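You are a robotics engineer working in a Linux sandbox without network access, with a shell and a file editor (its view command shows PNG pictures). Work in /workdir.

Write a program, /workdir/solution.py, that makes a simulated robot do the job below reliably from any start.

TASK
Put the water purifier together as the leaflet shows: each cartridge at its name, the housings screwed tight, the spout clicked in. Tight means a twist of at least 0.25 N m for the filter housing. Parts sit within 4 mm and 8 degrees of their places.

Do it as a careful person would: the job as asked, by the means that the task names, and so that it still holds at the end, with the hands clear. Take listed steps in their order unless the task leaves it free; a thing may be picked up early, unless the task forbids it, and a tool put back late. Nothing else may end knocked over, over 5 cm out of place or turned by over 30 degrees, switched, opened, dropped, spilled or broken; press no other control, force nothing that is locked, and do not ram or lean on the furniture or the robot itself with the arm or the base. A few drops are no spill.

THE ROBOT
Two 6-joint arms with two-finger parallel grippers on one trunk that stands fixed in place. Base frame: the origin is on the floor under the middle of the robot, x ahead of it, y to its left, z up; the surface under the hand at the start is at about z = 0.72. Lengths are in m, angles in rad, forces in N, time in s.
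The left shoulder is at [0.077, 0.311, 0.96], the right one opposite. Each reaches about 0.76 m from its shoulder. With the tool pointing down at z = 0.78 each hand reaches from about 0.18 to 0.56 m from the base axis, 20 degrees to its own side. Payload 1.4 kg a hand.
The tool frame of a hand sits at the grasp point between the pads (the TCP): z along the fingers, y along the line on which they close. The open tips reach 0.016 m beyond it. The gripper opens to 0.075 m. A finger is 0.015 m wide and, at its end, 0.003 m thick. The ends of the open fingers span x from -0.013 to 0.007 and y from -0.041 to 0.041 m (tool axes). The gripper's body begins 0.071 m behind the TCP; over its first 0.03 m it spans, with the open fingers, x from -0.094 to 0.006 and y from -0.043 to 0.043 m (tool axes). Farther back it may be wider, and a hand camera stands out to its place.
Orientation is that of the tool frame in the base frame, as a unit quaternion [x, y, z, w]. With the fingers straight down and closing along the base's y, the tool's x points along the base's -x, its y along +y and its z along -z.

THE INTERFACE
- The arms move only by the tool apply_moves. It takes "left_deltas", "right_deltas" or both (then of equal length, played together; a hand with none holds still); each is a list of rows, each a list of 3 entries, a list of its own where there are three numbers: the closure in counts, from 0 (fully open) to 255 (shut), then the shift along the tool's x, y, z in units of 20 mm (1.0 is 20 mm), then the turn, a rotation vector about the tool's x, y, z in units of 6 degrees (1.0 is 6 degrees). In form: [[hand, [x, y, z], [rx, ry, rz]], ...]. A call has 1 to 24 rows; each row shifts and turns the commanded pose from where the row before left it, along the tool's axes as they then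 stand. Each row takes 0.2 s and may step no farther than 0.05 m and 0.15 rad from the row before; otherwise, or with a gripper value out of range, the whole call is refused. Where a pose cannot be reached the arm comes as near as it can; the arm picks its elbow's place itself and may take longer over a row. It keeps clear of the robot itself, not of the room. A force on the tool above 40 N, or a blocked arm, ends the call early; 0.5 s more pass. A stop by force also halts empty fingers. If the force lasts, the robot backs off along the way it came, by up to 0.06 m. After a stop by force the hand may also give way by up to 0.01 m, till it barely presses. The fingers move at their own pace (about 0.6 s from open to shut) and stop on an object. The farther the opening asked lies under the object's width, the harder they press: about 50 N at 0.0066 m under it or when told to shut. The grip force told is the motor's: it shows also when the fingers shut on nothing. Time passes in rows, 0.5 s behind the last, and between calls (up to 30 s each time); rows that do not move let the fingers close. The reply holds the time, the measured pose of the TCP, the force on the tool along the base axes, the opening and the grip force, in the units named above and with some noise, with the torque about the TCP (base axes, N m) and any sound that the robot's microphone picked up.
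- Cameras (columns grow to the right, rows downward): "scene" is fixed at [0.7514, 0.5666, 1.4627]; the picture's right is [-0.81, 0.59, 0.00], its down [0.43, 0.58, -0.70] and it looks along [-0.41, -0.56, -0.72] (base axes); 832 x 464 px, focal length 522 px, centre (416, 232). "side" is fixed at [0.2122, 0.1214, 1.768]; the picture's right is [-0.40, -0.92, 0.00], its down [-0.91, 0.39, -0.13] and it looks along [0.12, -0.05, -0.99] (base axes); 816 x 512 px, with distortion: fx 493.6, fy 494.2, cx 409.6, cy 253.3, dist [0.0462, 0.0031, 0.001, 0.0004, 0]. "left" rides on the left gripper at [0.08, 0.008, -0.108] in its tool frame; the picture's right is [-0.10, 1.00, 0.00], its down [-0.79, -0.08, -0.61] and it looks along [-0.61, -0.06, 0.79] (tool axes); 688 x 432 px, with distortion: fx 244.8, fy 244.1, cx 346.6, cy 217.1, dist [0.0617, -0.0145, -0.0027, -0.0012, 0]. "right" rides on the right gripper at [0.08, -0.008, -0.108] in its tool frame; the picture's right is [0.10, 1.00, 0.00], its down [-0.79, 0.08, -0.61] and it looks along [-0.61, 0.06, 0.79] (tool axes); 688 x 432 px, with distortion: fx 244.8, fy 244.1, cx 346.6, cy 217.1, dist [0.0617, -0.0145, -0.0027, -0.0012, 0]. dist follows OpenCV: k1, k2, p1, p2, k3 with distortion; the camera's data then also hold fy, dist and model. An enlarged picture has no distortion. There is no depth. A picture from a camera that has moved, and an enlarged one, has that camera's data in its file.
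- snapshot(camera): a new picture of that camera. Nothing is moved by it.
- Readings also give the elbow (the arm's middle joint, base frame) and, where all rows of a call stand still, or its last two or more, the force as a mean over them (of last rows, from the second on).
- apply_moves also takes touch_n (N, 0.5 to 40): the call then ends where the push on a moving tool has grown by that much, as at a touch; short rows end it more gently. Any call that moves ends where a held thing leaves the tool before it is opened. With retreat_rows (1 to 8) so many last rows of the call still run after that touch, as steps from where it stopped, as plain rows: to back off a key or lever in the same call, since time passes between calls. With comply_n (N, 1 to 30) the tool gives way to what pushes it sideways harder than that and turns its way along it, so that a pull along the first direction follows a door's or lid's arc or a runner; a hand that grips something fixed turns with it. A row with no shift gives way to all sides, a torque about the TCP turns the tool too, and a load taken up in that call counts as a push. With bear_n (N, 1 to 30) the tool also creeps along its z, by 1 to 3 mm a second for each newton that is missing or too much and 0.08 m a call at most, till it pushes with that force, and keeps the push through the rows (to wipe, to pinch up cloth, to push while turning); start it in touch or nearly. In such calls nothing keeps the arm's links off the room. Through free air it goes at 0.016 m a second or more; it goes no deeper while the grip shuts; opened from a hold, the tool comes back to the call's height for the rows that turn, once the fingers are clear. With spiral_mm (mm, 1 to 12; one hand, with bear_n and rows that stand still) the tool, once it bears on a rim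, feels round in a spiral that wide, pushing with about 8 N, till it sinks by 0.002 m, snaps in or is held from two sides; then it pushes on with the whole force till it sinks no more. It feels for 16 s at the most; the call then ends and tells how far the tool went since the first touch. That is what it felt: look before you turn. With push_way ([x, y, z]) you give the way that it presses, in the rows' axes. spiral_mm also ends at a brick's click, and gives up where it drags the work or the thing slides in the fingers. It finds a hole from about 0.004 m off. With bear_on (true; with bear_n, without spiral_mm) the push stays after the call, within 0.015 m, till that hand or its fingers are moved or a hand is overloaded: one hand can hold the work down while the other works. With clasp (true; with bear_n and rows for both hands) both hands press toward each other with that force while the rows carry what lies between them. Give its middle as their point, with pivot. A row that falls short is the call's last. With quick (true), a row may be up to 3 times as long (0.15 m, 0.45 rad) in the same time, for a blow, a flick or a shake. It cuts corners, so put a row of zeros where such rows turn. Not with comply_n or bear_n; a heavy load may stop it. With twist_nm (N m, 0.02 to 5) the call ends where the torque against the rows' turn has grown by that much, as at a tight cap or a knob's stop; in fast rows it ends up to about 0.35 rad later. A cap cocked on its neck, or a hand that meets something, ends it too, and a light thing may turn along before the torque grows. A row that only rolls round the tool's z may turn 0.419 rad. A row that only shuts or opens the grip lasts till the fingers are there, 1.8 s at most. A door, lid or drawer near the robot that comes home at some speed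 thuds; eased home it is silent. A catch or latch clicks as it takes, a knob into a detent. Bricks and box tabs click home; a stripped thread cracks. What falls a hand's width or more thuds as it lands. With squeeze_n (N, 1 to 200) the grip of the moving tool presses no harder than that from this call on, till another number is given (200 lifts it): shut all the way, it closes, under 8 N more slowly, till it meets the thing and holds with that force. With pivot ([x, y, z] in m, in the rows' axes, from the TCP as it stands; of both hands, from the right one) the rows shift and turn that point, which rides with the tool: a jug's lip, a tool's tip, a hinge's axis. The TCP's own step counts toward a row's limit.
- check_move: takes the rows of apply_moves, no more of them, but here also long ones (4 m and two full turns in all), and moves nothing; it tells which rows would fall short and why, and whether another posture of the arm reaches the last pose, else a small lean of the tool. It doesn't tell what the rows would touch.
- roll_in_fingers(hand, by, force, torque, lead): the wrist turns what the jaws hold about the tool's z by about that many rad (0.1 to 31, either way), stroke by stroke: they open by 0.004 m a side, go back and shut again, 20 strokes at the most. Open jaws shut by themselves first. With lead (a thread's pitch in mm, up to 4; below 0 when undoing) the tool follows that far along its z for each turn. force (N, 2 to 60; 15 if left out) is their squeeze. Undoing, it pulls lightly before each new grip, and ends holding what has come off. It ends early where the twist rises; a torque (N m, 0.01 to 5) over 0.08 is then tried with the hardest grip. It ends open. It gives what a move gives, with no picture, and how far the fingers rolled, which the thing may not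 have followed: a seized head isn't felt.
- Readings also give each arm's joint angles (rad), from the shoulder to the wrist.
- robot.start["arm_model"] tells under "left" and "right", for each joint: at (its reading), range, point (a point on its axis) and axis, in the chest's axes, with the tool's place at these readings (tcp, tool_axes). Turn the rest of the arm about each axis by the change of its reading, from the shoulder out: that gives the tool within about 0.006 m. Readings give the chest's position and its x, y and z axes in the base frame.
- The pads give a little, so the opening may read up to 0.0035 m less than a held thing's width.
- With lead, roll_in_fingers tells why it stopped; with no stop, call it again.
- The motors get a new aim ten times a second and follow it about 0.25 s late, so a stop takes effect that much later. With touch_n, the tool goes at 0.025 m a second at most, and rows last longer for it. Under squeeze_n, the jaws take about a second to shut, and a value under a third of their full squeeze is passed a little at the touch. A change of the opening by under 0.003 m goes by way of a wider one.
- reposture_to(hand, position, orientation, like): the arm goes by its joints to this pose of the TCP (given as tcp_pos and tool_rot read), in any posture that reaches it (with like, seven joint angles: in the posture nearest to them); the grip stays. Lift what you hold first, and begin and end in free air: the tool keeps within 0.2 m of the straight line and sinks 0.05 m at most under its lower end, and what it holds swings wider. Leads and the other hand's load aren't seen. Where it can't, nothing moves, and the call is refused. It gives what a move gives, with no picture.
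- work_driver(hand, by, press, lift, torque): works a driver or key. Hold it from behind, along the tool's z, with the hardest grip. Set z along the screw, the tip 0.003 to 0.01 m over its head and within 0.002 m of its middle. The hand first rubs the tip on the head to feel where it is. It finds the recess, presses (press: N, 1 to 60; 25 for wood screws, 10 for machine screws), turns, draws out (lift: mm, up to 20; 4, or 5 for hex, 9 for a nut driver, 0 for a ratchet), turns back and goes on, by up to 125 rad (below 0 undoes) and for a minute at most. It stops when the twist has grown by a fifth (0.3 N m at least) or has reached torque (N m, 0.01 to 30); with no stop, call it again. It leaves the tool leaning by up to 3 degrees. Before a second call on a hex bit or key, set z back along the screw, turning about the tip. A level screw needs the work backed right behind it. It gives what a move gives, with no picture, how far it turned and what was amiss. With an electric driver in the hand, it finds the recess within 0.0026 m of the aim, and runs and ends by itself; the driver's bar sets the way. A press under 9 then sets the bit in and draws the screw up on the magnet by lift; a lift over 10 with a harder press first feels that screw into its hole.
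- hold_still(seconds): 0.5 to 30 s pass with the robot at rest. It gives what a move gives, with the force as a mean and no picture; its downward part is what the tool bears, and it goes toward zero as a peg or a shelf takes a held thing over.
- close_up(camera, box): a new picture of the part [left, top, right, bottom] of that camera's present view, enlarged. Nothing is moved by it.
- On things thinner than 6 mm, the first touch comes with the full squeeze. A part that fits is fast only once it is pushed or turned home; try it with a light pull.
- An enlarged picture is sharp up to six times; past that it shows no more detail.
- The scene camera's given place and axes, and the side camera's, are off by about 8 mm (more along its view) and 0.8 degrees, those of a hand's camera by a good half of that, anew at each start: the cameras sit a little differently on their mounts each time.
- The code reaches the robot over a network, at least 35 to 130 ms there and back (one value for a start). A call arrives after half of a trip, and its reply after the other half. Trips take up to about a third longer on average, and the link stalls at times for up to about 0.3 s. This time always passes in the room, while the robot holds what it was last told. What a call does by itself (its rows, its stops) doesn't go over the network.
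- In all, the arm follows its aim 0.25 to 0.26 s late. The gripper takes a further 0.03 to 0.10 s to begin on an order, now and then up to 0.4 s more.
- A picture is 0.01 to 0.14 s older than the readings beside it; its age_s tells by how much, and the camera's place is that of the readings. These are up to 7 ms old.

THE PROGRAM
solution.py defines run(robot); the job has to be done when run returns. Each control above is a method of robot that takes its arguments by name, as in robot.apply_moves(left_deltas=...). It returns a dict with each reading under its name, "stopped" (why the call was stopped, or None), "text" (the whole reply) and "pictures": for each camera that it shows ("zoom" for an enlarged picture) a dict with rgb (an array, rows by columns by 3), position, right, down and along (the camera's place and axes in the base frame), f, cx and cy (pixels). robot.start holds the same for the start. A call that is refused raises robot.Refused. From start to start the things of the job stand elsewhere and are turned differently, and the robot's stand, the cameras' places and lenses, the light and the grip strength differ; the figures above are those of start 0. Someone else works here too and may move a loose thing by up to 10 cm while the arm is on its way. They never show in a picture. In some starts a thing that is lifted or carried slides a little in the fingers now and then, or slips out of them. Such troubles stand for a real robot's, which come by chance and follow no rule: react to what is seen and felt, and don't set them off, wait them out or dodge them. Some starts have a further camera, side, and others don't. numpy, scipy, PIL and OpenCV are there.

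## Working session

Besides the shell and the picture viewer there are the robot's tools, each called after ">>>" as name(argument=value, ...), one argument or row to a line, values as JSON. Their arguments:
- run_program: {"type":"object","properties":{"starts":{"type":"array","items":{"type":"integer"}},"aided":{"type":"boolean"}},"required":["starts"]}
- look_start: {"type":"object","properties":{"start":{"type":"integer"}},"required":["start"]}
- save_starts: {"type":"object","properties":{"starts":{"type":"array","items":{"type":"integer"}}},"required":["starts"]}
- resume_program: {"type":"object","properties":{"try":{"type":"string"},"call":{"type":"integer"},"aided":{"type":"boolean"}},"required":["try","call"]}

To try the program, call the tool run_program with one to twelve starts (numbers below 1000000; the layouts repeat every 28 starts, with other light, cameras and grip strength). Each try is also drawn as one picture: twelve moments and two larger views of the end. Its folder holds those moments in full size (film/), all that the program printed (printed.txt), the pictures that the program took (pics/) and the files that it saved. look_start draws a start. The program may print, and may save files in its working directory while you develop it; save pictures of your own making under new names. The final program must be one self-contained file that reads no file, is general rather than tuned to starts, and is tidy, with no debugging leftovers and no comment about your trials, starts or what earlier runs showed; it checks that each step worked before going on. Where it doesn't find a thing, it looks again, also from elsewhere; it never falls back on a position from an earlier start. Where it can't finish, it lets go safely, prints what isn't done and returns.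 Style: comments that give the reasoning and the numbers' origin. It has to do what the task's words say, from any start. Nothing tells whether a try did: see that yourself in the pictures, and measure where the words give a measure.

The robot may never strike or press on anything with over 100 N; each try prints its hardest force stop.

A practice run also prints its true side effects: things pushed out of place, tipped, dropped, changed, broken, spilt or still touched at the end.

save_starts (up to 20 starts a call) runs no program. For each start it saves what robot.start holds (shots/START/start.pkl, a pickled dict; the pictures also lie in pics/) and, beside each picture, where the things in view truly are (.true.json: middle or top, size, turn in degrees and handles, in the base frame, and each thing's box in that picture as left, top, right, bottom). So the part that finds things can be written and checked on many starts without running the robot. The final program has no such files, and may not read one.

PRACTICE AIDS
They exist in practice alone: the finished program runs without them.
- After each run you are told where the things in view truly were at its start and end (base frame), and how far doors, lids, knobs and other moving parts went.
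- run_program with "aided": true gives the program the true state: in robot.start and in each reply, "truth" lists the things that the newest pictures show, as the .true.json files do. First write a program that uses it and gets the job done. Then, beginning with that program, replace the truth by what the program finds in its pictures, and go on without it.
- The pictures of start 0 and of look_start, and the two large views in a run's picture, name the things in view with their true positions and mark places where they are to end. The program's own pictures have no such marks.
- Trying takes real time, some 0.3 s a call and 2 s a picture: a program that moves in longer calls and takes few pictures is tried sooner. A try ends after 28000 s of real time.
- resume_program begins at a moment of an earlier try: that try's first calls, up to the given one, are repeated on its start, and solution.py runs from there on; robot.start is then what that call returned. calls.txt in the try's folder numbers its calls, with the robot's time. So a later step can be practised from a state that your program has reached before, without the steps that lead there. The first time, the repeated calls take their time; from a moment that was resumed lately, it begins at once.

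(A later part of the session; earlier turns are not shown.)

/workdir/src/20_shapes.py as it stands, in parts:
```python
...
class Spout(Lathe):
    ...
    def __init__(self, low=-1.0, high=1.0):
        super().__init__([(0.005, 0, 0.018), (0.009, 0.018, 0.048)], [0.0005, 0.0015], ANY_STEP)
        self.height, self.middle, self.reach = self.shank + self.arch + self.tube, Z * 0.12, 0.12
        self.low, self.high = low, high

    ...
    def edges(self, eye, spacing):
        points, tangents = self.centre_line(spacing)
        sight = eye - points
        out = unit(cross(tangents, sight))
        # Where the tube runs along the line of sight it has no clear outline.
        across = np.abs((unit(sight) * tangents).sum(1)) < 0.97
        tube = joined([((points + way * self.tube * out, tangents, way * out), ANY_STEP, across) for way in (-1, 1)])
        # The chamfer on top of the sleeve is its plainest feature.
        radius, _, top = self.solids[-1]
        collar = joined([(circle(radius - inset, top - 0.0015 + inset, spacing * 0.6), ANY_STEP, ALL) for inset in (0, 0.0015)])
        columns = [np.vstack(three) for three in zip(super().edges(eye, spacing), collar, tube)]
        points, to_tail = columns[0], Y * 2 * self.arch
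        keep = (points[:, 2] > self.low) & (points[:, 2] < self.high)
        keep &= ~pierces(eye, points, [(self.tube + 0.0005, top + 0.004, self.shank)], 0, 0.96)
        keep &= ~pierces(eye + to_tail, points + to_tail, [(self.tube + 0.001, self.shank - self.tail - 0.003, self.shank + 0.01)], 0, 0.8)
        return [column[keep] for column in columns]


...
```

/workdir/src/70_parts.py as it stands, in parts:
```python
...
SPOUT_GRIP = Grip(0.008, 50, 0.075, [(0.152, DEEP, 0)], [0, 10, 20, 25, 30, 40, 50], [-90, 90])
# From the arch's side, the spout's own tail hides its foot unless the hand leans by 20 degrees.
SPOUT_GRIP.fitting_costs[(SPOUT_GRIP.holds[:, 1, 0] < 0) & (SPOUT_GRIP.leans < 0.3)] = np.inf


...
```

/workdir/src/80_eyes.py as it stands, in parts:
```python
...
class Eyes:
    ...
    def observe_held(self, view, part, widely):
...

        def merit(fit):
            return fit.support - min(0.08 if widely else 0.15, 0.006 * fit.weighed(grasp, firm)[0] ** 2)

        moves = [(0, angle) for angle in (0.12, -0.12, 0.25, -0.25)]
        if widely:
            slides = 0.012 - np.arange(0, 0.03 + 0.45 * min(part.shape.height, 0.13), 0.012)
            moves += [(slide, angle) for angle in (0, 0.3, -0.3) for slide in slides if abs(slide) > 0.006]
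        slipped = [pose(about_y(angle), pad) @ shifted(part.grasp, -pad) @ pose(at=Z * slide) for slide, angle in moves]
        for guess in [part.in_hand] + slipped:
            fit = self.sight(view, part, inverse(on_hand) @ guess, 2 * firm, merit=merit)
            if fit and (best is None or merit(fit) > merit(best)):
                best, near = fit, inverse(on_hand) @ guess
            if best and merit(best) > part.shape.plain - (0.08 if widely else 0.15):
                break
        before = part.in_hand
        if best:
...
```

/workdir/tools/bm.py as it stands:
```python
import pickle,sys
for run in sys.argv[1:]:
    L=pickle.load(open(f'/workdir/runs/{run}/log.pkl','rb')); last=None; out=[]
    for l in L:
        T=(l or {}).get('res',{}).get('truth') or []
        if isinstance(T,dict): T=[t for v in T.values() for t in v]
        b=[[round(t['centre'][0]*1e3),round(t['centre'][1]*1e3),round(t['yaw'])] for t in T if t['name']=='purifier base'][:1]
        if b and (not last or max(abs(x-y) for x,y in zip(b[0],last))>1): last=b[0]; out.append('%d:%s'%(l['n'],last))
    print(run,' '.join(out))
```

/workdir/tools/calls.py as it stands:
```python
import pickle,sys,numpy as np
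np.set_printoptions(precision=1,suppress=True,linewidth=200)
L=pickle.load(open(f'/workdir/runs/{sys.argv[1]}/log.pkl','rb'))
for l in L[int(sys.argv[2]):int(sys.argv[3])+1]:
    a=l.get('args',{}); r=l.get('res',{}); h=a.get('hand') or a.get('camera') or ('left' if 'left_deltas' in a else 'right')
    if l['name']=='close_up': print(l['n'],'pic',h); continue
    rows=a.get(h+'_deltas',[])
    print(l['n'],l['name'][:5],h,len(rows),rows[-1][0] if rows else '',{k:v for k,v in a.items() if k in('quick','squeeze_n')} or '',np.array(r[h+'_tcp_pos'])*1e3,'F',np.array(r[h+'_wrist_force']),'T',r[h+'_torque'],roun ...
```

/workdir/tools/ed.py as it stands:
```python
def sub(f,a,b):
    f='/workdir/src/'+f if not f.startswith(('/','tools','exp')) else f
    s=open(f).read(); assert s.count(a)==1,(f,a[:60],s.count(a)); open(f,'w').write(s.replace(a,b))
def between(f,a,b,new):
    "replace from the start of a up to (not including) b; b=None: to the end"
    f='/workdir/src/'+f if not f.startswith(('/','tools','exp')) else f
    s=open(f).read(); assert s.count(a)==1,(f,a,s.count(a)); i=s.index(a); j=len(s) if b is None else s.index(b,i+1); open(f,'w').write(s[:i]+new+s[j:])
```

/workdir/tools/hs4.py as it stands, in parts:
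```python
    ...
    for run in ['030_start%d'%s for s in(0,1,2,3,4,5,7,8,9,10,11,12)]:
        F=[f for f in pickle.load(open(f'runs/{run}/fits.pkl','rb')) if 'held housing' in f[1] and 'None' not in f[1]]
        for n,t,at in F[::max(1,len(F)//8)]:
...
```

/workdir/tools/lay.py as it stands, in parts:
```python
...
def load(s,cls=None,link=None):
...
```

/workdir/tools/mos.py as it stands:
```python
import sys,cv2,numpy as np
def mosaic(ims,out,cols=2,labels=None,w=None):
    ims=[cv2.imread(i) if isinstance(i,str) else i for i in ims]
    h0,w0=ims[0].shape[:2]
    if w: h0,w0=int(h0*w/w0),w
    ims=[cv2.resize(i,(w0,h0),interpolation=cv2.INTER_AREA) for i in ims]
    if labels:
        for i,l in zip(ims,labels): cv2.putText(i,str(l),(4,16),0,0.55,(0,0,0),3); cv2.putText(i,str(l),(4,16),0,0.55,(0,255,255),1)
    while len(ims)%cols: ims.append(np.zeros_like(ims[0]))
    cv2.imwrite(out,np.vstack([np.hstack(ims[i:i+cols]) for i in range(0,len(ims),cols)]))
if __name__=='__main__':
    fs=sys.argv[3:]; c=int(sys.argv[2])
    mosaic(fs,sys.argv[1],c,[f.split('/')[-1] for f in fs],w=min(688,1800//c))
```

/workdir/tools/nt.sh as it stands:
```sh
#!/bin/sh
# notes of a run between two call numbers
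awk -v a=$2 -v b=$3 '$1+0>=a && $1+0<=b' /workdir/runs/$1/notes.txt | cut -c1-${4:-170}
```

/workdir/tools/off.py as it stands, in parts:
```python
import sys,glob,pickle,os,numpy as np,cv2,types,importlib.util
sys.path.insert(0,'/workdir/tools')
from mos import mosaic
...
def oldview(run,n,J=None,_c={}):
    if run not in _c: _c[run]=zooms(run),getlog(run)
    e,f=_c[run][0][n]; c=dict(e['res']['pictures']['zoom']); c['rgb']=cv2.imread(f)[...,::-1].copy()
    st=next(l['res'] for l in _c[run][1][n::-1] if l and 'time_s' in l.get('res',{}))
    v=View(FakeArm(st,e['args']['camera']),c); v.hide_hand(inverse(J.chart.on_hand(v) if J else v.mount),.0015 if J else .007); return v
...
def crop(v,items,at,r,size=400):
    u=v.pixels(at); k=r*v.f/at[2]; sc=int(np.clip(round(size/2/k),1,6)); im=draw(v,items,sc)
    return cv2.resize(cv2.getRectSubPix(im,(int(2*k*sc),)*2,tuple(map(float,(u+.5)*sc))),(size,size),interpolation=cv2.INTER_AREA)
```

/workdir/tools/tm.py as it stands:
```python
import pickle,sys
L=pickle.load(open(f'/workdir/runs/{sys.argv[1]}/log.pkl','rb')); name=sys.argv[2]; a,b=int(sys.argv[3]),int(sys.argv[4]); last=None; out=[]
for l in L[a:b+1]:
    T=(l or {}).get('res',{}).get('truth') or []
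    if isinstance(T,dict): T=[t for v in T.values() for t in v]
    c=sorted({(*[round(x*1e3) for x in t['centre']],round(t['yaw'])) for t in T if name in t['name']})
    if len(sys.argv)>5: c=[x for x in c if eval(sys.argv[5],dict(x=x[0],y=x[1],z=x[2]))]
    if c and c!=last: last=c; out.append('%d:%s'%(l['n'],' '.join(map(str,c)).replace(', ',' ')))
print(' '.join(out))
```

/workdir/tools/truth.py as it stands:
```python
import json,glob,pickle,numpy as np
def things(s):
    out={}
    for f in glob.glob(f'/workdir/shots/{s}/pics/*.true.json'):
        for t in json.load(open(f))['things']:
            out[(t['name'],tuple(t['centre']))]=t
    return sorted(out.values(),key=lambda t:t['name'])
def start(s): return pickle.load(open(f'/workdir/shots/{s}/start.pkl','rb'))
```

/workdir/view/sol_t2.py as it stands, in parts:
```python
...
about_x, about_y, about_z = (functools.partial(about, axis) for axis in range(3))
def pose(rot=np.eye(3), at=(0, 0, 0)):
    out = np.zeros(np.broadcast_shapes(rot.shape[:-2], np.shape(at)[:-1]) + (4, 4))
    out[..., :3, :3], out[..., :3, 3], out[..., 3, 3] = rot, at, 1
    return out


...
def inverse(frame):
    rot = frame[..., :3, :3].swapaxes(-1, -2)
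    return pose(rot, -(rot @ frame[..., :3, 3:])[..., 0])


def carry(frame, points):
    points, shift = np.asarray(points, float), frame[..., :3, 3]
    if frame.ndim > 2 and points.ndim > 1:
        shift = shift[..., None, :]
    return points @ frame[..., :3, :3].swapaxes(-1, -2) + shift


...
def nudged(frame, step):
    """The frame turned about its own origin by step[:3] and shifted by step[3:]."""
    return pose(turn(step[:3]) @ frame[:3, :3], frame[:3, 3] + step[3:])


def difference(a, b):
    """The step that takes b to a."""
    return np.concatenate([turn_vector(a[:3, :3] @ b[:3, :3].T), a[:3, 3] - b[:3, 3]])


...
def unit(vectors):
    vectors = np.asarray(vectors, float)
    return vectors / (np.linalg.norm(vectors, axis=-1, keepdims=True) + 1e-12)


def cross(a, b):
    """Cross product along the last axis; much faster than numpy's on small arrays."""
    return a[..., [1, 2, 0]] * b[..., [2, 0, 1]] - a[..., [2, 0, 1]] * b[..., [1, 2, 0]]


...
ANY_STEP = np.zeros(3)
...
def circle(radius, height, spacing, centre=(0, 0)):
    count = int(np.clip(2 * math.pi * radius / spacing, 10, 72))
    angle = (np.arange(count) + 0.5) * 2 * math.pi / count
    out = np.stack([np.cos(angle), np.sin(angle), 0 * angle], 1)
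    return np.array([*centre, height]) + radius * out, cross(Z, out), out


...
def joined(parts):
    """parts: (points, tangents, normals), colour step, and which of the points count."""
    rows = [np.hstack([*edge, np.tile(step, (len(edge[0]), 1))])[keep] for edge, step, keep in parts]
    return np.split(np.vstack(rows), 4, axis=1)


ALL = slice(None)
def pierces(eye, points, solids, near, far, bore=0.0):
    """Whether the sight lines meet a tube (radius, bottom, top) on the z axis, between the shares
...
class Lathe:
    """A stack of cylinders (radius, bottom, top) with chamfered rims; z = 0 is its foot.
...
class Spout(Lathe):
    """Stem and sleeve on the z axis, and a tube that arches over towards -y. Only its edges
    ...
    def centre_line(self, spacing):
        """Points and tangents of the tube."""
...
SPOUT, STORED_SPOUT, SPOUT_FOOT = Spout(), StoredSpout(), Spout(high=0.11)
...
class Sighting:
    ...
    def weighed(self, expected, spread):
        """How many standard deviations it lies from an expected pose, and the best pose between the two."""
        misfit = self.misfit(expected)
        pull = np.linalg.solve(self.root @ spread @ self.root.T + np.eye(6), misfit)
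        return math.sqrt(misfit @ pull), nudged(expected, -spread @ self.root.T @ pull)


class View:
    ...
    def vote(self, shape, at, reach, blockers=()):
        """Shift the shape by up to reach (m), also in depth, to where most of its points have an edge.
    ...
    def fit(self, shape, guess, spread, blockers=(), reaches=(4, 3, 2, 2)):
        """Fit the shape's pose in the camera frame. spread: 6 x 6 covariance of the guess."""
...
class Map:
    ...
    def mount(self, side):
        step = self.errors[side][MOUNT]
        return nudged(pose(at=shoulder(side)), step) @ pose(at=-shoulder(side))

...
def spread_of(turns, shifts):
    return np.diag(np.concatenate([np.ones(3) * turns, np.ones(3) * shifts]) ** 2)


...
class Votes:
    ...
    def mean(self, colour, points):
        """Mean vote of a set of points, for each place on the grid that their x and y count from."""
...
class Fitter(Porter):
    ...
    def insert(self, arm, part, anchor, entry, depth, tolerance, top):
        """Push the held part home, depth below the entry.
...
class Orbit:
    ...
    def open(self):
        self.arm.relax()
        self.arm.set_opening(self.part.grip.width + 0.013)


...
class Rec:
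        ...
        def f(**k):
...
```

```bash
cd /workdir; export OMP_NUM_THREADS=1; cat > /tmp/t3.py <<'E'
import sys; sys.path.insert(0,'/workdir/tools')
from off import *
data=[]
for run in ['031_start28','031_start29','031_start32','031_start33','031_start34','031_start36','031_start37','031_start39','031_start30']:
    F=pickle.load(open(f'runs/{run}/fits.pkl','rb')); k=0
    for n,txt,at in F:
        if 'held spout' in txt:
            k+=1
            if run[-2:]=='30':
                if n==725:
                    v=oldview(run,n); g=inverse(v.mount)@nudged(v.mount@at,-np.array([-3.4,-293.9,-25.2,-41.8,-4.7,-0.9])*1e-3); data.append((run,v,v.vote(SPOUT_FOOT,g,0.006)))
            elif k%3==2: data.append((run,oldview(run,n),at))
class S2(Spout):
    def __init__(s,P):
        r0,r1,z1,z2,rc,zc,inset,drop,ch1=P
        Spout.__init__(s,high=0.11); s.P=P
        s.solids=[(r0,0,z1),(r1,z1,z2),(rc,z2,zc)]; s.chamfers=[0.0005,ch1,0.0]
    def edges(self, eye, spacing):
        r0,r1,z1,z2,rc,zc,inset,drop,ch1=self.P
        points, tangents = self.centre_line(spacing)
        sight = eye - points
        out = unit(cross(tangents, sight))
        across = np.abs((unit(sight) * tangents).sum(1)) < 0.97
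        tube = joined([((points + way * self.tube * out, tangents, way * out), ANY_STEP, across) for way in (-1, 1)])
        top=zc
        collar = joined([(circle(r, z, spacing * 0.6), ANY_STEP, ALL) for r,z in ((rc,zc-drop),(rc-inset,zc))])
        L=Lathe([(r0,0,z1),(r1,z1,zc-drop)],[0.0005,ch1],ANY_STEP,marks=()); 
        e=L.edges(eye,spacing); m=e[0][:,2]<zc-drop-0.002; e=[c[m] for c in e]
        m=~pierces(eye,e[0],[(rc+.0003,zc-drop-.0005,zc-drop)],0,1); e=[c[m] for c in e]
        columns = [np.vstack(three) for three in zip(e, collar, tube)]
        points, to_tail = columns[0], Y * 2 * self.arch
        keep = (points[:, 2] > self.low) & (points[:, 2] < self.high)
        keep &= ~pierces(eye, points, [(self.tube + 0.0005, top + 0.004, self.shank)], 0, 0.96)
        keep &= ~pierces(eye + to_tail, points + to_tail, [(self.tube + 0.001, self.shank - self.tail - 0.003, self.shank + 0.01)], 0, 0.8)
        return [column[keep] for column in columns]
sp=spread_of([0.024,0.05,0.03],[0.003]*3)
def ev(shape,show=False):
    r=[];dz=[]
    for run,v,at in data:
        v.edges={}; f=v.fit(shape,at,sp); r.append(f.support); dz.append(difference(f.pose,at)[3:]*1e3)
    if show: print(np.round(r,2)); print(np.mean(dz[:-1],0),np.std(dz[:-1],0))
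    return np.mean(r)
print(ev(SPOUT_FOOT,True))
P=np.array([.005,.0087,.018,.044,.009,.048,.0015,.0015,.0015]); best=ev(S2(P),True); print(best)
steps=np.array([0,.00015,.001,0,.0001,0,.0002,.0004,.0005])
for it in range(3):
    for k in np.flatnonzero(steps):
        for s in (1,-1):
            while True:
                Q=P.copy(); Q[k]+=s*steps[k]
                if Q[8]<0: break
                e=ev(S2(Q))
                if e>best+.001: best,P=e,Q
                else: break
    print(it,best,P*1e3); steps=steps*.7
ev(S2(P),True)
E
time python3 /tmp/t3.py
```

```text
[0.85 0.86 0.86 0.84 0.8  0.71 0.66 0.8  0.87 0.86 0.78 0.78 0.82 0.8  0.78 0.82 0.62]
[ 0.04 -0.75  1.18] [0.1  0.41 0.78]
0.7945521551636312
[0.83 0.76 0.82 0.86 0.83 0.79 0.72 0.7  0.77 0.84 0.78 0.79 0.78 0.81 0.81 0.86 0.67]
[ 0.07 -0.59  0.59] [0.18 0.4  0.98]
0.7889148414371207
0 0.8249118776011727 [ 5.    8.85 16.   44.    8.9  48.    1.5   1.5   1.5 ]
1 0.8405161717807084 [ 5.    8.75 15.3  44.    8.9  48.    1.5   1.5   1.5 ]
2 0.8432554313021725 [ 5.    8.75 15.3  44.    8.95 48.    1.5   1.5   1.5 ]
[0.85 0.88 0.86 0.9  0.91 0.88 0.81 0.82 0.84 0.9  0.85 0.75 0.84 0.88 0.88 0.84 0.65]
[ 0.02 -0.29  1.32] [0.18 0.33 0.93]
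real	0m29.144s
user	0m28.201s
sys	0m0.298s
```

```bash
cd /workdir; export OMP_NUM_THREADS=1; python3 - <<'E'
s=open('/tmp/t3.py').read()
s=s[:s.index('print(ev(SPOUT_FOOT,True))')]+'''
for P in ([.005,.0086,.0175,.044,.00895,.048,.0015,.0015,0],[.005,.0085,.017,.044,.00895,.048,.0015,.0015,0.0005]):
  P=np.array(P); best=ev(S2(P))
  steps=np.array([.0002,.00015,.001,0,0,.001,.0002,.0004,.0005])
  for it in range(3):
    for k in np.flatnonzero(steps):
        for s in (1,-1):
            while True:
                Q=P.copy(); Q[k]+=s*steps[k]
                if Q[8]<0: break
                e=ev(S2(Q))
                if e>best+.002: best,P=e,Q
                else: break
    steps=steps*.7
  print(best,P*1e3); ev(S2(P),True)
ims=[]
for i in (-1,6,11):
  run,v,at=data[i]; v.edges={}; sh=S2(P); f=v.fit(sh,at,sp); ims.append(crop(v,[(sh,f.pose)],carry(f.pose,Z*.035),0.024,460))
cv2.imwrite('view/a.png',np.hstack(ims))
'''
open('/tmp/t4.py','w').write(s)
E
time python3 /tmp/t4.py
```

```text
0.8336427025766259 [ 5.    8.75 16.5  44.    8.95 47.    1.5   1.5   0.  ]
[0.85 0.89 0.84 0.88 0.91 0.88 0.76 0.78 0.85 0.9  0.85 0.76 0.84 0.89 0.84 0.84 0.62]
[0.   0.13 0.44] [0.17 0.5  0.93]
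0.8342829815122 [ 4.94  8.7  17.   44.    8.95 48.    1.64  1.5   0.26]
[0.85 0.91 0.88 0.89 0.87 0.87 0.79 0.83 0.81 0.9  0.81 0.76 0.85 0.86 0.86 0.85 0.6 ]
[-0.01 -0.15  0.73] [0.18 0.52 0.89]
real	0m50.970s
user	0m50.306s
sys	0m0.375s
```

View /workdir/view/a.png

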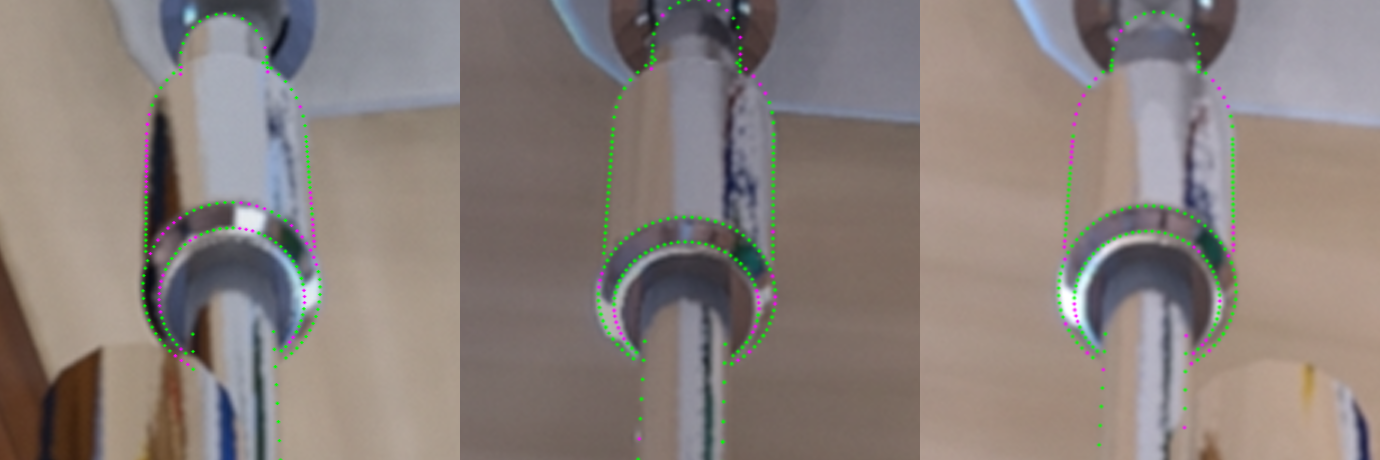

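```bash
cd /workdir; export OMP_NUM_THREADS=1; python3 - <<'E'
import sys; sys.path.insert(0,'tools')
from ed import *
sub('20_shapes.py','[(0.005, 0, 0.018), (0.009, 0.018, 0.048)]','[(0.005, 0, 0.0155), (0.00875, 0.0155, 0.048)]')
sub('20_shapes.py','''        # The chamfer on top of the sleeve is its plainest feature.
        radius, _, top = self.solids[-1]
''','''        # The chamfered collar on top of the sleeve is its plainest feature.
        radius, top = 0.00895, self.solids[-1][2]
''')
sub('80_eyes.py','''        def merit(fit):
            return fit.support - min(0.08 if widely else 0.15, 0.006 * fit.weighed(grasp, firm)[0] ** 2)

''','''        # Chrome has false edges all over, so the spout needs more proof of having moved.
        doubt, pivot = (0.22, 0.5) if part is self.spout else (0.08 if widely else 0.15, 1)

        def merit(fit):
            return fit.support - min(doubt, 0.006 * fit.weighed(grasp, firm)[0] ** 2)

''')
sub('80_eyes.py','pose(about_y(angle), pad) @ shifted','pose(about_y(pivot * angle), pad) @ shifted')
sub('70_parts.py','''# From the arch's side, the spout's own tail hides its foot unless the hand leans by 20 degrees.
SPOUT_GRIP.fitting_costs[(SPOUT_GRIP.holds[:, 1, 0] < 0) & (SPOUT_GRIP.leans < 0.3)] = np.inf
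''','''# From the arch's side, the spout's own tail hides its foot unless the hand leans by 20 degrees or better more.
SPOUT_GRIP.fitting_costs += (SPOUT_GRIP.holds[:, 1, 0] < 0) * np.select(
    [SPOUT_GRIP.leans < 0.3, SPOUT_GRIP.leans < 0.4], [np.inf, 0.8], 0.2)
''')
s=open('/tmp/t3.py').read()
s=s[:s.index('P=np.array([.005')]
open('/tmp/t4.py','w').write(s+'print(SPOUT_GRIP.fitting_costs)')
E
python3 /tmp/t4.py; sh tools/nt.sh 031_start31 322 410 | grep -v "observe\|surprise\|examine" | cut -c1-190 | head -60; python3 tools/tm.py 031_start31 plug 322 410
```

```text
[0.84 0.88 0.88 0.88 0.91 0.88 0.74 0.81 0.83 0.91 0.83 0.74 0.8  0.9  0.86 0.84 0.65]
[ 0.01 -0.15  0.96] [0.19 0.41 0.88]
0.8336369424248866
[ nan  inf  nan  inf 0.05 0.85 0.5  0.7   inf  inf  inf  inf  inf  inf]
322 SITS end plug [ 0.536 -0.153 -0.072] [ 0.473 -0.558] 1.61
322 SITS end plug [ 0.536 -0.153 -0.072] [ 0.473 -0.558] 1.61
322 wall 946 robot 669
322 ===== fit the housing at neck 1 484.6
322 travel left 1 1 1 [0.3 0.4 1. ]
323 travel right 1 1 1 [ 0.4 -0.1  1. ]
325 SITS end plug [ 0.205 -0.563 -0.995] [-0.023 -0.187] -4.655
325 PLAN housing 1.373 right 40 True [ 0.557 -0.021  0.76 ] 0 1 0
325 travel right 1 3 3 [ 0.362 -0.169  0.842]
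332 settle [-1.2 -0.  -0.8] -> [-0.422  0.216  0.184] [-0.137 -0.16  -0.027] 2
333 gripped housing 0.0506 41.5
334 PORCH [0.3 inf 1.5 2.3 1.1 inf]
334 travel right 3 3 1 [ 0.544 -0.096  0.955]
338 held housing (0.81 99 1.5 [-3.9 30.1  9.7  0.9  0.4 -2.7])
340 settle [-3.4 -1.1 -5.6] -> [ 0.1 -1.  -0.3] [-0.122 -0.124 -0.437] 1
341 held housing (0.8 97 1.6 [-0.201  0.872  0.537  0.025  0.102  0.089])
341 settle [ 0.125 -0.908 -0.394] -> [ 0.125 -0.908 -0.394] [-0.113 -0.067  0.   ] 0
342 PUSH housing -0.07 [-1.8 -2.3 67. ] [-0.1  0.5  1.2]
343 PUSH housing -0.012 [-2.7 -2.6  7. ] [-0.1  1.   1.6]
346 settle [-2.7 -2.6  4. ] -> [ 1.  -0.8  1. ] [ 0.227 -0.013  0.056] 3
347 held housing (0.86 101 1.7 [ 1.5  6.5 -3.9  0.1  0.2 -0.1])
347 ALIGN housing [ 0.551 -0.284] 3.236 [0.349 0.108] 2
350 SITS housing [-1.1 -1.   1.2] [-2.4 -1.7] -1.921
350 travel right 1 2 1 [ 0.3 -0.4  1. ]
351 travel left 1 1 1 [0.4 0.1 1. ]
353 SITS housing [-1.2 -1.   1.2] [-2.4 -1.5] -6.269
353 travel left 1 1 1 [0.3 0.4 1. ]
354 travel right 1 1 1 [ 0.4 -0.1  1. ]
356 SITS housing [-1.4 -0.9  1. ] [-2.4 -1.6] -6.932
356 PLAN housing 1.427 right 40 True [ 0.557 -0.021  0.76 ] 0 1 0
356 travel right 1 1 1 [ 0.524 -0.036  0.887]
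362 settle [-0.5  1.1 -0.6] -> [0.166 0.439 0.346] [-0.14  -0.176 -0.307] 1
363 gripped housing 0.0501 40.2
364 STOPPED apply_moves stopped in row 3 (right hand): the force on the tool passed its limit at 40 N (the readings are from after the stop); the commanded pose is now th
366 TROUBLE stopped in row 3 (right hand): the force on the tool passed its limit at 40 N (the readings are from after the stop); the commanded pose is now the measured o
366 wall 1075 robot 781
366 ===== fit the housing at neck 1 576
367 PLAN housing 1.512 right 40 False [ 0.332 -0.108  0.72 ] -172 1 0
367 travel right 1 4 3 [ 0.33  -0.11   0.832]
368 SOUND (heard: thud)
370 held housing (0.89 110 0.9 [-1.3  1.5  3.1  0.9  0.7 -1.1])
372 set down housing [ 1.5  1.3 -0.4] [ 0.2 -1.9  7.6]
375 travel right 3 3 1 [ 0.4 -0.1  1. ]
377 travel right 1 1 1 [ 0.3 -0.4  1. ]
379 travel left 1 1 1 [0.4 0.1 1. ]
381 travel left 1 1 1 [0.4 0.1 1. ]
384 TROUBLE an end plug has come off its cartridge
384 wall 1197 robot 850
384 ===== fit the end plug at neck 1 627.9
384 travel left 1 1 1 [0.3 0.4 1. ]
404 leaflet 0.6871 [ 0.684 -0.004  0.72 ] -1.414
404 candidate housing (1.5 1.49 1.429 1.204)
404 candidate housing (1.49 1.429 1.204 1.101)
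404 candidate housing (1.429 0.8437)
404 leaflet 0.6892 [ 0.684 -0.004  0.72 ] -1.414
404 candidate end plug (1.081 0.8276)
404 travel right 1 1 1 [ 0.5 -0.2  1. ]
406 candidate spout (1.175 1.084 1.043 1.039)
406 travel right 1 1 1 [ 0.5 -0.4  1. ]
408 TROUBLE no hand can take the end plug to its place
322:(398 4 852 133) (481 -9 852 -44) (564 -22 852 -4) 348:(398 4 852 133) (481 -9 852 -44) (566 -21 853 -4) 364:(398 4 852 133) (481 -9 852 -44) (565 -21 853 -3) 365:(398 4 852 133) (481 -9 852 -44) (565 -22 853 -3) 367:(398 4 852 133) (481 -9 852 -44) (564 -22 852 -3) 368:(398 4 852 133) (481 -9 852 -44) (531 -123 732 -137)/workdir/view/sol_t4.py:1490: RuntimeWarning: invalid value encountered in multiply
  SPOUT_GRIP.fitting_costs += (SPOUT_GRIP.holds[:, 1, 0] < 0) * np.select(
```

```bash
cd /workdir; python3 - <<'E'
import sys; sys.path.insert(0,'tools')
from ed import *
between('70_parts.py','SPOUT_GRIP.fitting_costs += (','\n\nclass Part','''SPOUT_GRIP.fitting_costs += np.select([SPOUT_GRIP.holds[:, 1, 0] > 0, SPOUT_GRIP.leans > 0.4, SPOUT_GRIP.leans > 0.3], [0, 0.2, 0.8], np.inf)
''')
E
python3 tools/tm.py 031_start31 housing 340 372; python3 tools/tm.py 031_start31 cartridge 340 372;  python3 tools/tm.py 031_start31 ring 340 372; python3 tools/bm.py 031_start31; python3 tools/calls.py 031_start31 361 369; cat tools/tm.py; python3 tools/mos.py view/a.png 2 runs/031_start31/fit_0347.jpg runs/031_start31/fit_0350.jpg runs/031_start31/fit_0353.jpg runs/031_start31/fit_0359.jpg
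```

```text
340:(520 -356 794 72) (566 -24 947 46) (593 -129 747 -61) 342:(520 -356 794 72) (564 -25 897 46) (593 -129 747 -61) 343:(467 -324 736 -103) (520 -356 794 72) (564 -25 836 46) (593 -129 747 -61) 344:(467 -324 736 -103) (520 -356 794 72) (564 -23 831 46) (593 -129 747 -61) 345:(467 -324 736 -103) (520 -356 794 72) (567 -22 833 46) (593 -129 747 -61) 346:(467 -324 736 -103) (520 -356 794 72) (566 -22 832 46) (593 -129 747 -61) 348:(467 -324 736 -103) (520 -356 794 72) (570 -20 829 44) (593 -129 747 -61) 360:(520 -356 794 72) (570 -20 829 44) (593 -129 747 -61) 363:(520 -356 794 72) (569 -20 829 44) (593 -129 747 -61) 364:(520 -356 794 72) (569 -20 831 44) (593 -129 747 -61) 367:(520 -356 794 72) (568 -21 937 44) (593 -129 747 -61) 368:(340 -110 827 70) (467 -324 736 -103) (520 -356 794 72) (594 -131 746 -61) 371:(342 -109 802 70) (467 -324 736 -103) (520 -356 794 72) (594 -131 746 -61) 372:(343 -107 786 70) (467 -324 736 -103) (520 -356 794 72) (594 -131 746 -61)
340:(398 4 800 28) (471 304 731 -91) (481 -9 800 -56) (565 -22 800 -145) 343:(398 4 800 28) (481 -9 800 -56) (565 -22 800 -145) 348:(398 4 800 28) (481 -9 800 -56) (565 -21 800 -145) 351:(398 4 800 28) (471 304 731 -91) (481 -9 800 -56) (565 -21 800 -145) 357:(398 4 800 28) (481 -9 800 -56) (565 -21 800 -145) 360:(398 4 800 28) (471 304 731 -91) (481 -9 800 -56) (565 -21 800 -145) 364:(398 4 800 28) (471 304 731 -91) (481 -9 800 -56) (565 -22 800 -145) 367:(398 4 800 28) (471 304 731 -91) (481 -9 800 -56) (564 -22 800 -145) 368:(398 4 800 28) (471 304 731 -91) (481 -9 800 -56) (565 -21 800 -144)
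340:(399 4 752 -123) (482 -9 752 -113) (565 -22 752 -116)
031_start31 0:[469, 1, 171]
361 apply right 5 27  [568.  -20.2 835.5] F [-8.2 -4.3  0.6] T [0.08, -0.06, -0.05] 67.1  
362 apply right 2 27 {'quick': True} [568.7 -20.8 836.4] F [-0.7  0.2  0.1] T [-0.04, 0.01, -0.01] 67.1  
363 apply right 2 255 {'squeeze_n': 45} [569.  -21.  836.5] F [-2.  -0.9  1. ] T [0.0, -0.02, -0.01] 50.1  
364 apply right 16 255  [568.2 -21.1 837.8] F [ 0.7 -0.6  0.5] T [0.02, -0.02, 0.02] 50.1  stopped in row 3 (right hand): the force on the tool passed 
365 repos left 0   [ 314.4  419.1 1011.7] F [-0.5 -0.4 -0.1] T [0.01, -0.01, -0.04] 25.9  
366 repos right 0   [568.2 -21.1 837.6] F [ 0.2 -0.2  0. ] T [0.01, -0.02, 0.02] 50.1  
367 apply right 16 255  [567.6 -22.9 943.1] F [-6.9 -4.8 -4. ] T [0.01, -0.07, 0.0] 50.1  
368 apply right 17 255  [ 336.2 -107.7  833.4] F [1.1 0.2 1.2] T [-0.1, 0.02, 0.02] 50.1 thud 
369 repos right 0   [ 336.8 -108.2  833.9] F [ 0.5 -0.1 -1.1] T [0.02, -0.02, 0.0] 50.1  
import pickle,sys
L=pickle.load(open(f'/workdir/runs/{sys.argv[1]}/log.pkl','rb')); name=sys.argv[2]; a,b=int(sys.argv[3]),int(sys.argv[4]); last=None; out=[]
for l in L[a:b+1]:
    T=(l or {}).get('res',{}).get('truth') or []
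    if isinstance(T,dict): T=[t for v in T.values() for t in v]
    c=sorted({(*[round(x*1e3) for x in t['centre']],round(t['yaw'])) for t in T if name in t['name']})
    if len(sys.argv)>5: c=[x for x in c if eval(sys.argv[5],dict(x=x[0],y=x[1],z=x[2]))]
    if c and c!=last: last=c; out.append('%d:%s'%(l['n'],' '.join(map(str,c)).replace(', ',' ')))
print(' '.join(out))
```

View /workdir/view/a.png

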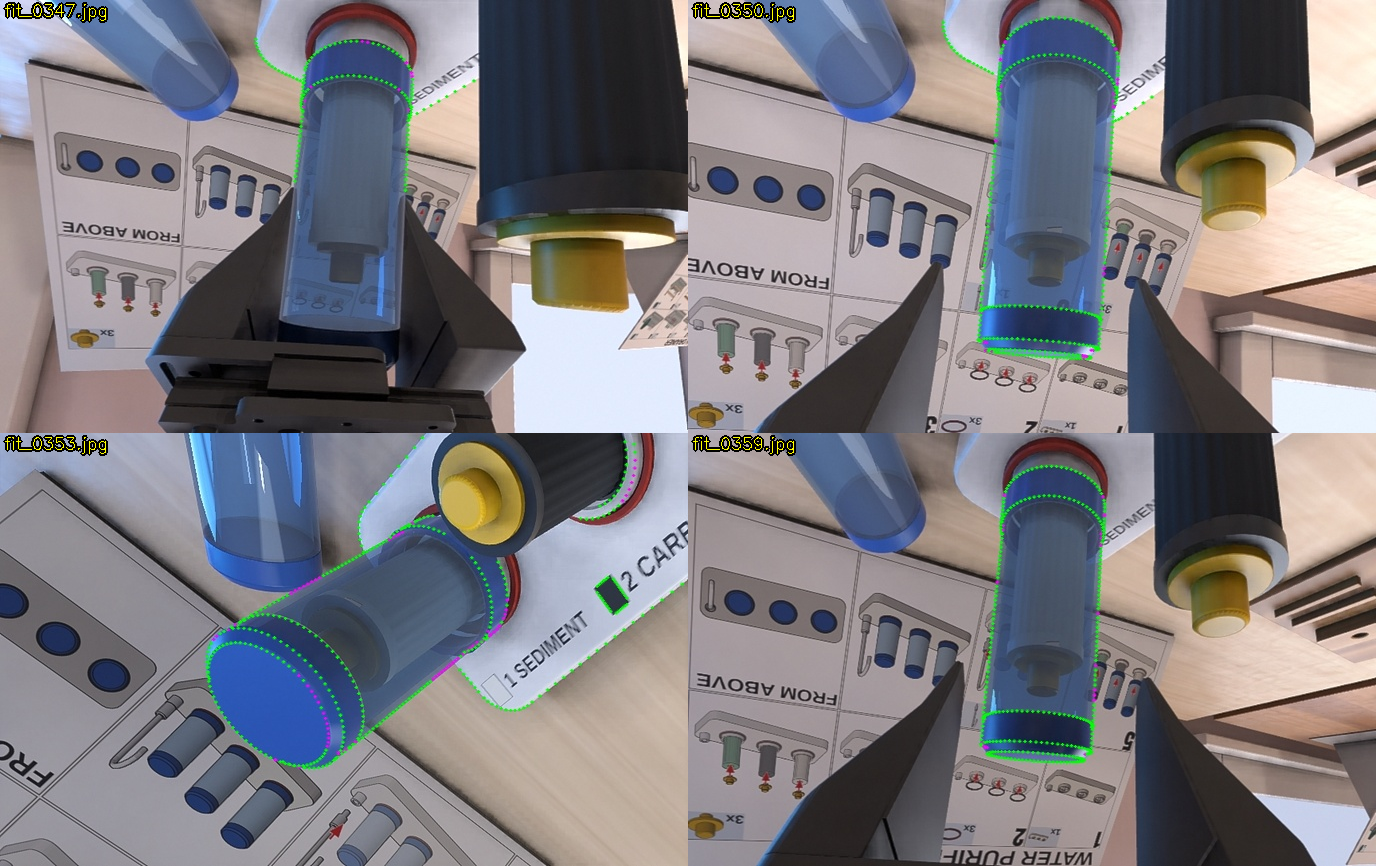

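```bash
cd /workdir; export OMP_NUM_THREADS=1; python3 - <<'E'
import pickle,numpy as np
np.set_printoptions(precision=2,suppress=True,linewidth=200)
L=pickle.load(open('runs/031_start31/log.pkl','rb'))
for n in (342,363,364,367,368):
    l=L[n]; print(n,{k:v for k,v in l['args'].items() if 'deltas' not in k}); print(np.array([r[1]+r[2] for r in l['args']['right_deltas']])[:17]); print(l['res']['right_joint angles'])
print(L[364]['res']['text'][:900])
E
cat src/10_arm.py | sed -n 95,289p
```

```text
342 {}
[[ 0.88 -0.07  0.96  0.05  0.29 -0.02]
 [ 0.09 -0.    0.1  -0.    0.    0.  ]
 [ 0.09 -0.    0.1  -0.    0.    0.  ]
 [ 0.09 -0.    0.1  -0.    0.    0.  ]
 [ 0.09 -0.    0.1  -0.    0.    0.  ]
 [ 0.09 -0.01  0.1  -0.    0.    0.  ]
 [ 0.09 -0.    0.1  -0.    0.    0.  ]
 [ 0.09 -0.    0.1  -0.    0.    0.  ]
 [ 0.09 -0.    0.1  -0.    0.    0.  ]
 [ 0.09 -0.    0.1  -0.    0.    0.  ]
 [ 0.09 -0.    0.1  -0.    0.    0.  ]
 [ 0.09 -0.01  0.1  -0.    0.    0.  ]
 [ 0.09 -0.    0.1  -0.    0.    0.  ]
 [ 0.09 -0.    0.1  -0.    0.    0.  ]
 [ 0.09 -0.    0.1  -0.    0.    0.  ]
 [ 0.09 -0.    0.1  -0.    0.    0.  ]
 [ 0.09 -0.    0.1  -0.    0.    0.  ]]
[0.511, 0.744, 0.0, 1.237, 0.443, 1.651, 0.169]
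363 {'squeeze_n': 45}
[[0. 0. 0. 0. 0. 0.]
 [0. 0. 0. 0. 0. 0.]]
[0.499, 0.899, 0.0, 1.196, 0.394, 1.597, 0.133]
364 {}
[[-1.27  0.14 -1.29 -0.04 -0.34  0.01]
 [-0.28  0.02 -0.39  0.    0.   -0.  ]
 [-0.29  0.03 -0.38  0.   -0.   -0.  ]
 [-0.28  0.02 -0.39  0.   -0.   -0.  ]
 [-0.29  0.03 -0.38  0.   -0.   -0.  ]
 [-0.28  0.02 -0.39  0.   -0.   -0.  ]
 [-0.29  0.03 -0.38  0.   -0.   -0.  ]
 [ 1.17 -0.13  1.11  0.09  0.7  -0.01]
 [-0.29  0.03 -0.38 -0.   -0.    0.  ]
 [-0.27  0.02 -0.39 -0.   -0.    0.  ]
 [-0.28  0.03 -0.38  0.    0.   -0.  ]
 [-0.15  0.01 -0.21  0.    0.   -0.  ]
 [-0.08  0.01 -0.12  0.    0.   -0.  ]
 [-0.04  0.   -0.06  0.    0.   -0.  ]
 [ 0.    0.    0.    0.    0.    0.  ]
 [ 0.    0.    0.    0.    0.    0.  ]]
[0.501, 0.897, 0.0, 1.192, 0.403, 1.599, 0.131]
367 {}
[[-1.47  0.15 -1.39 -0.06 -0.45  0.01]
 [-0.27  0.02 -0.38  0.    0.   -0.  ]
 [-0.28  0.02 -0.38  0.   -0.   -0.  ]
 [-0.27  0.02 -0.39  0.   -0.   -0.  ]
 [-0.28  0.02 -0.38  0.   -0.   -0.  ]
 [-0.27  0.02 -0.39  0.   -0.   -0.  ]
 [-0.28  0.02 -0.38  0.   -0.   -0.  ]
 [ 1.16 -0.12  1.12  0.09  0.7  -0.02]
 [-0.28  0.02 -0.38 -0.    0.    0.  ]
 [-0.27  0.02 -0.39 -0.    0.    0.  ]
 [-0.28  0.02 -0.37  0.    0.   -0.  ]
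 [-0.15  0.01 -0.21  0.    0.   -0.  ]
 [-0.08  0.01 -0.12  0.    0.   -0.  ]
 [-0.04  0.   -0.06  0.    0.   -0.  ]
 [ 0.    0.    0.    0.    0.    0.  ]
 [ 0.    0.    0.    0.    0.    0.  ]]
[0.497, 0.862, 0.0, 0.826, 0.817, 1.599, 0.131]
368 {}
[[-0.34 -0.66 -1.4  -0.33 -0.72 -0.47]
 [ 0.69 -0.58 -0.56 -0.15 -0.13 -0.44]
 [ 0.9  -0.49 -0.6  -0.14 -0.14 -0.45]
 [ 1.09 -0.37 -0.63 -0.13 -0.15 -0.45]
 [ 1.21  0.08 -0.62 -0.2  -0.17 -0.55]
 [ 1.39 -0.06 -0.66 -0.1  -0.17 -0.47]
 [ 0.74  1.23 -0.4  -0.42  0.04  0.12]
 [ 0.84  1.13 -0.37 -0.41  0.05 -0.12]
 [ 0.91  1.1  -0.33 -0.41  0.06 -0.12]
 [ 0.97  1.07 -0.29 -0.41  0.07 -0.12]
 [ 1.58  1.04  0.13 -0.48  0.45 -0.02]
 [ 0.99 -0.1   1.11  0.   -0.   -0.  ]
 [ 0.53 -0.07  0.63  0.   -0.   -0.  ]
 [ 0.3  -0.03  0.32  0.   -0.   -0.  ]
 [ 0.15 -0.01  0.15  0.   -0.   -0.  ]
 [ 0.    0.    0.    0.    0.    0.  ]
 [ 0.    0.    0.    0.    0.    0.  ]]
[0.51, 0.08, 0.0, 2.508, -0.119, 1.316, -0.215]
time_s: 574.5
left_tcp_pos: [0.3142, 0.4195, 1.0118]
left_tool_rot: [-0.172, 0.983, 0.011, 0.062]
left_wrist_force: [0.0, -0.6, 0.2]
left_torque: [0.01, -0.01, 0.02]
left_opening: 0.0259
left_finger_force: 0.0
left_joint angles: [-0.433, 0.091, 0.0, 1.59, 1.335, 1.56, -0.086]
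left_elbow: [0.099, 0.3172, 1.2229]
right_tcp_pos: [0.5682, -0.0211, 0.8378]
right_tool_rot: [-0.169, 0.932, 0.086, 0.308]
right_wrist_force: [0.7, -0.6, 0.5]
right_torque: [0.02, -0.02, 0.02]
right_opening: 0.0501
right_finger_force: 40.9
right_joint angles: [0.501, 0.897, 0.0, 1.192, 0.403, 1.599, 0.131]
right_elbow: [0.2621, -0.1897, 1.1237]
right joints allow a turn about the tool's z of: [1.92, -2.269]
chest position: [0.0, 0.0001, 0.9601]
chest axes: [[1.0, 0.0, 0.0], [0.0, 1.0, 0.0], [0.0, 0.0, 1.0]]
stops so far: 1, the hardest at 40 N
stopped in row 3 (right hand): the force on the tool passed its limit at 
    @property
    def q(self):
        """The joint readings have three decimals, the TCP four: refine the one by the other."""
        q = np.delete(self.reading("joint angles"), 2)
        shift = jacobian(self.side, q)[3:]
        error = self.reading("tcp_pos") - forward(self.side, q)[0][:3, 3]
        return q + shift.T @ np.linalg.solve(shift @ shift.T + 0.03 * np.eye(3), error)

    def slack(self):
        """Offset of the aim at which friction holds a joint equally well both ways."""
        return (self.lag_up + self.lag_down) / 2

    def load_lag(self, q):
        return LOAD_LAG * np.abs(gravity_torque(self.side, q))

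    def friction(self, q):
        """How far the aim must lie from that offset for the joints to slide."""
        return (self.lag_up - self.lag_down) / 2 + self.load_lag(q)

    def rows(self, aims):
        rows, here = [], forward(self.side, self.aim)[0]
        for aim in aims:
            there = forward(self.side, aim)[0]
            step = inverse(here) @ there
            rows.append([self.closure, (step[:3, 3] / 0.02).tolist(), (turn_vector(step) / math.radians(6)).tolist()])
            here = there
        return rows

    def stride(self, a, b):
        step = difference(forward(self.side, a)[0], forward(self.side, b)[0])
        return length(step[3:]), length(step[:3])

    def lead(self, path, pace, force=None):
        """Aims, one a row, that take the joints along the path and make the tool exert the force."""
        here = self.q
        dense = []
        for a, b in zip([here] + list(path), path):
            far, turned = self.stride(a, b)
            count = max(1, math.ceil(max(far / pace, turned / min(0.12, 5 * pace), np.abs(b - a).max() / 0.2)))
            dense += [a + (b - a) * (k + 1) / count for k in range(count)]
        if pace > 0.01:
            # Ease out, so that inertia does not carry the joints past their usual lag.
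            before = dense[-2] if len(dense) > 1 else here
            dense[-1:] = [before + (dense[-1] - before) * share for share in (0.55, 0.85, 1)]
        way = np.clip((self.aim - here - self.slack()) / self.friction(here), -0.5, 0.5)
        aims, last = [], self.aim
        for k, q in enumerate(dense):
            ahead = dense[min(k + 3, len(dense) - 1)] - (dense[k - 1] if k else here)
            way = np.where(np.abs(ahead) > 0.0015, np.sign(ahead), way)
            aim = q + self.slack() + way * self.friction(q)
            if force is not None:
                aim = aim + jacobian(self.side, q)[3:].T @ force / STIFFNESS
            aims += self.ramp(last, aim)
            last = aims[-1]
        return aims

    def ramp(self, start, aim):
        """Aims from start to aim that keep within the 0.05 m and 0.15 rad of a row."""
        aim = np.clip(aim, LOW + 0.005, HIGH - 0.005)
        for count in itertools.count(1):
            aims = [start + (aim - start) * (k + 1) / count for k in range(count)]
            if all(far < 0.049 and turned < 0.147 for far, turned in map(self.stride, [start] + aims, aims)):
                return aims

    def follow(self, path, pace=0.036, force=None, rest=2, **options):
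        """Go through a list of joint vectors, at most pace (m) a row."""
        start = self.q
        aims = self.lead(path, pace, force)
        self.link.play({self: aims + aims[-1:] * rest}, **options)
        if force is None and rest:
            self.learn_lag(path[-1] - (path[-2] if len(path) > 1 else start))

    def learn_lag(self, last_step):
        """Friction differs between arms, so follow the lag of joints that have just slid."""
        q = self.q
        for known, way in ((self.lag_up, 1), (self.lag_down, -1)):
            lag = self.aim - q - way * self.load_lag(q)
            slid = (way * last_step > 0.02) & (np.abs(lag - known) < 0.012)
            known[slid] += 0.3 * (lag - known)[slid]

    def settle(self, goal, point, way, tolerance, tries):
        """Bring a point in the tool frame onto the line along way on which the joints goal have it.

        Under a steady aim a joint breaks loose with a jump of 5 to 10 mrad, some mm at the tool. A
        pulse of one row moves it by as little as 1 mrad and leaves no tension behind. The wrist
        answers pulses most evenly and the elbow least, so as few joints as will do are moved.
        """
        along, goal, extra = np.outer(way, way), goal.copy(), np.zeros(6)
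        for _ in range(tries):
            q = self.q
            effect = jacobian(self.side, q, carry(forward(self.side, q)[0], point))

            def near(step):
                turned, error = np.split(effect @ (goal - q - step), 2)
                return length(turned) < 0.035 and abs(error @ way) < 0.002 and length(error - along @ error) < tolerance

            if near(0):
                return
            steps = []
            for joints, wanted in (([3, 4], np.eye(3) - along), ([1, 3, 4], np.eye(3))):
                levers, step = wanted @ effect[3:, joints], np.zeros(6)
                step[joints] = np.linalg.solve(levers.T @ levers + 0.001 * np.eye(len(joints)), levers.T @ effect[3:] @ (goal - q))
                steps.append(step)
            step = next(filter(near, steps), np.where(np.abs(goal - q) > 0.003, goal - q, 0))
            step[np.abs(step) < min(0.001, np.abs(step).max() / 2)] = 0
            if np.abs(step).max() > 0.02:
                self.follow([q + step + extra * (step != 0)])
                extra = np.clip(extra + 0.6 * (q + step - self.q) * (np.abs(step) > 0.01), -0.02, 0.02)
            else:
                self.pulse(np.clip(step, -0.01, 0.01))
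                if not step[0]:
                    # The swing joint's motor drifts within its backlash while the arm stays.
                    goal[0] += self.q[0] - q[0]

    def fall(self, point):
        """The way that a point in the tool frame goes for each rad that the shoulder alone sinks."""
        return jacobian(self.side, self.q, carry(forward(self.side, self.q)[0], point))[3:, 1]

    def dip(self, angle):
        """Let the shoulder alone sink."""
        q = self.q
        rest, push = q + self.slack(), np.eye(6)[1] * self.friction(q)
        self.link.play({self: [rest + push + np.eye(6)[1] * angle * share for share in (0.3, 0.6, 0.8, 1, 1, 1)]})

    def pulse(self, step):
        q, way = self.q, np.sign(step)
        half, which = self.friction(q), ((way > 0).astype(int), np.arange(6))
        size = half * (1.55 + self.pulse_boost[which]) + 1.7 * np.abs(step)
        rest = q + self.slack()
        self.link.play({self: [rest + way * size, rest + 0.5 * step]}, quick=True)
        short = (np.abs(step) - way * (self.q - q)) * np.abs(way)
        self.pulse_boost[which] = np.clip(self.pulse_boost[which] + np.clip(short / half, -0.25, 0.25), -0.4, 1.0)

    def relax(self):
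        """Take the tension out of the joints without moving them."""
        self.link.play({self: self.ramp(self.aim, self.q + self.slack())})

    def ask_opening(self, opening):
        """The fingers go to this opening during the next move."""
        self.closure = int(round(255 * (1 - min(opening, FULL_OPENING) / FULL_OPENING)))

    def set_opening(self, opening, squeeze=200):
        self.ask_opening(opening)
        self.link.play({self: [self.aim] * 2}, squeeze_n=squeeze)

    def resync(self):
        """Rows are relative, so the aim drifts, and a stop resets it; reposture_to sets it absolutely."""
        q = self.q
        tool = forward(self.side, q)[0]
        vector = turn_vector(tool)
        angle = length(vector)
        with contextlib.suppress(Trouble):
            self.link.call("reposture_to", hand=self.name, position=tool[:3, 3].tolist(),
                           orientation=[*(unit(vector) * math.sin(angle / 2)), math.cos(angle / 2)],
                           like=np.insert(q, 2, 0).tolist())
            self.aim = q


class Stopped(Trouble):
    """A move ended before its last row."""


class Link:
    """The connection to the robot and its newest readings."""

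    def __init__(self, robot):
        self.robot, self.readings, self.heard, self.arms = robot, robot.start, "", []

    def call(self, name, **arguments):
        try:
            reply = getattr(self.robot, name)(**arguments)
        except self.robot.Refused as refusal:
            raise Trouble(f"the robot refused {name}: {refusal}") from refusal
        if "time_s" in reply:
            self.readings = reply
        self.heard += str(reply.get("heard") or "")
        return reply

    def play(self, aims, **options):
        """Play a list of aims for one arm or for both."""
        count = max(map(len, aims.values()))
        aims = {arm: own + own[-1:] * (count - len(own)) for arm, own in aims.items()}
        for first in range(0, count, 24):
            part = {arm: own[first:first + 24] for arm, own in aims.items()}
            reply = self.call("apply_moves", **{arm.name + "_deltas": arm.rows(own) for arm, own in part.items()},
                              **options)
            for arm, own in part.items():
                arm.aim = own[-1]
            if reply["stopped"] or "out of reach" in reply["text"]:
                for arm in self.arms:
                    arm.aim = arm.q
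                    arm.resync()
                raise Stopped(reply["stopped"] or "a pose was out of reach")
```

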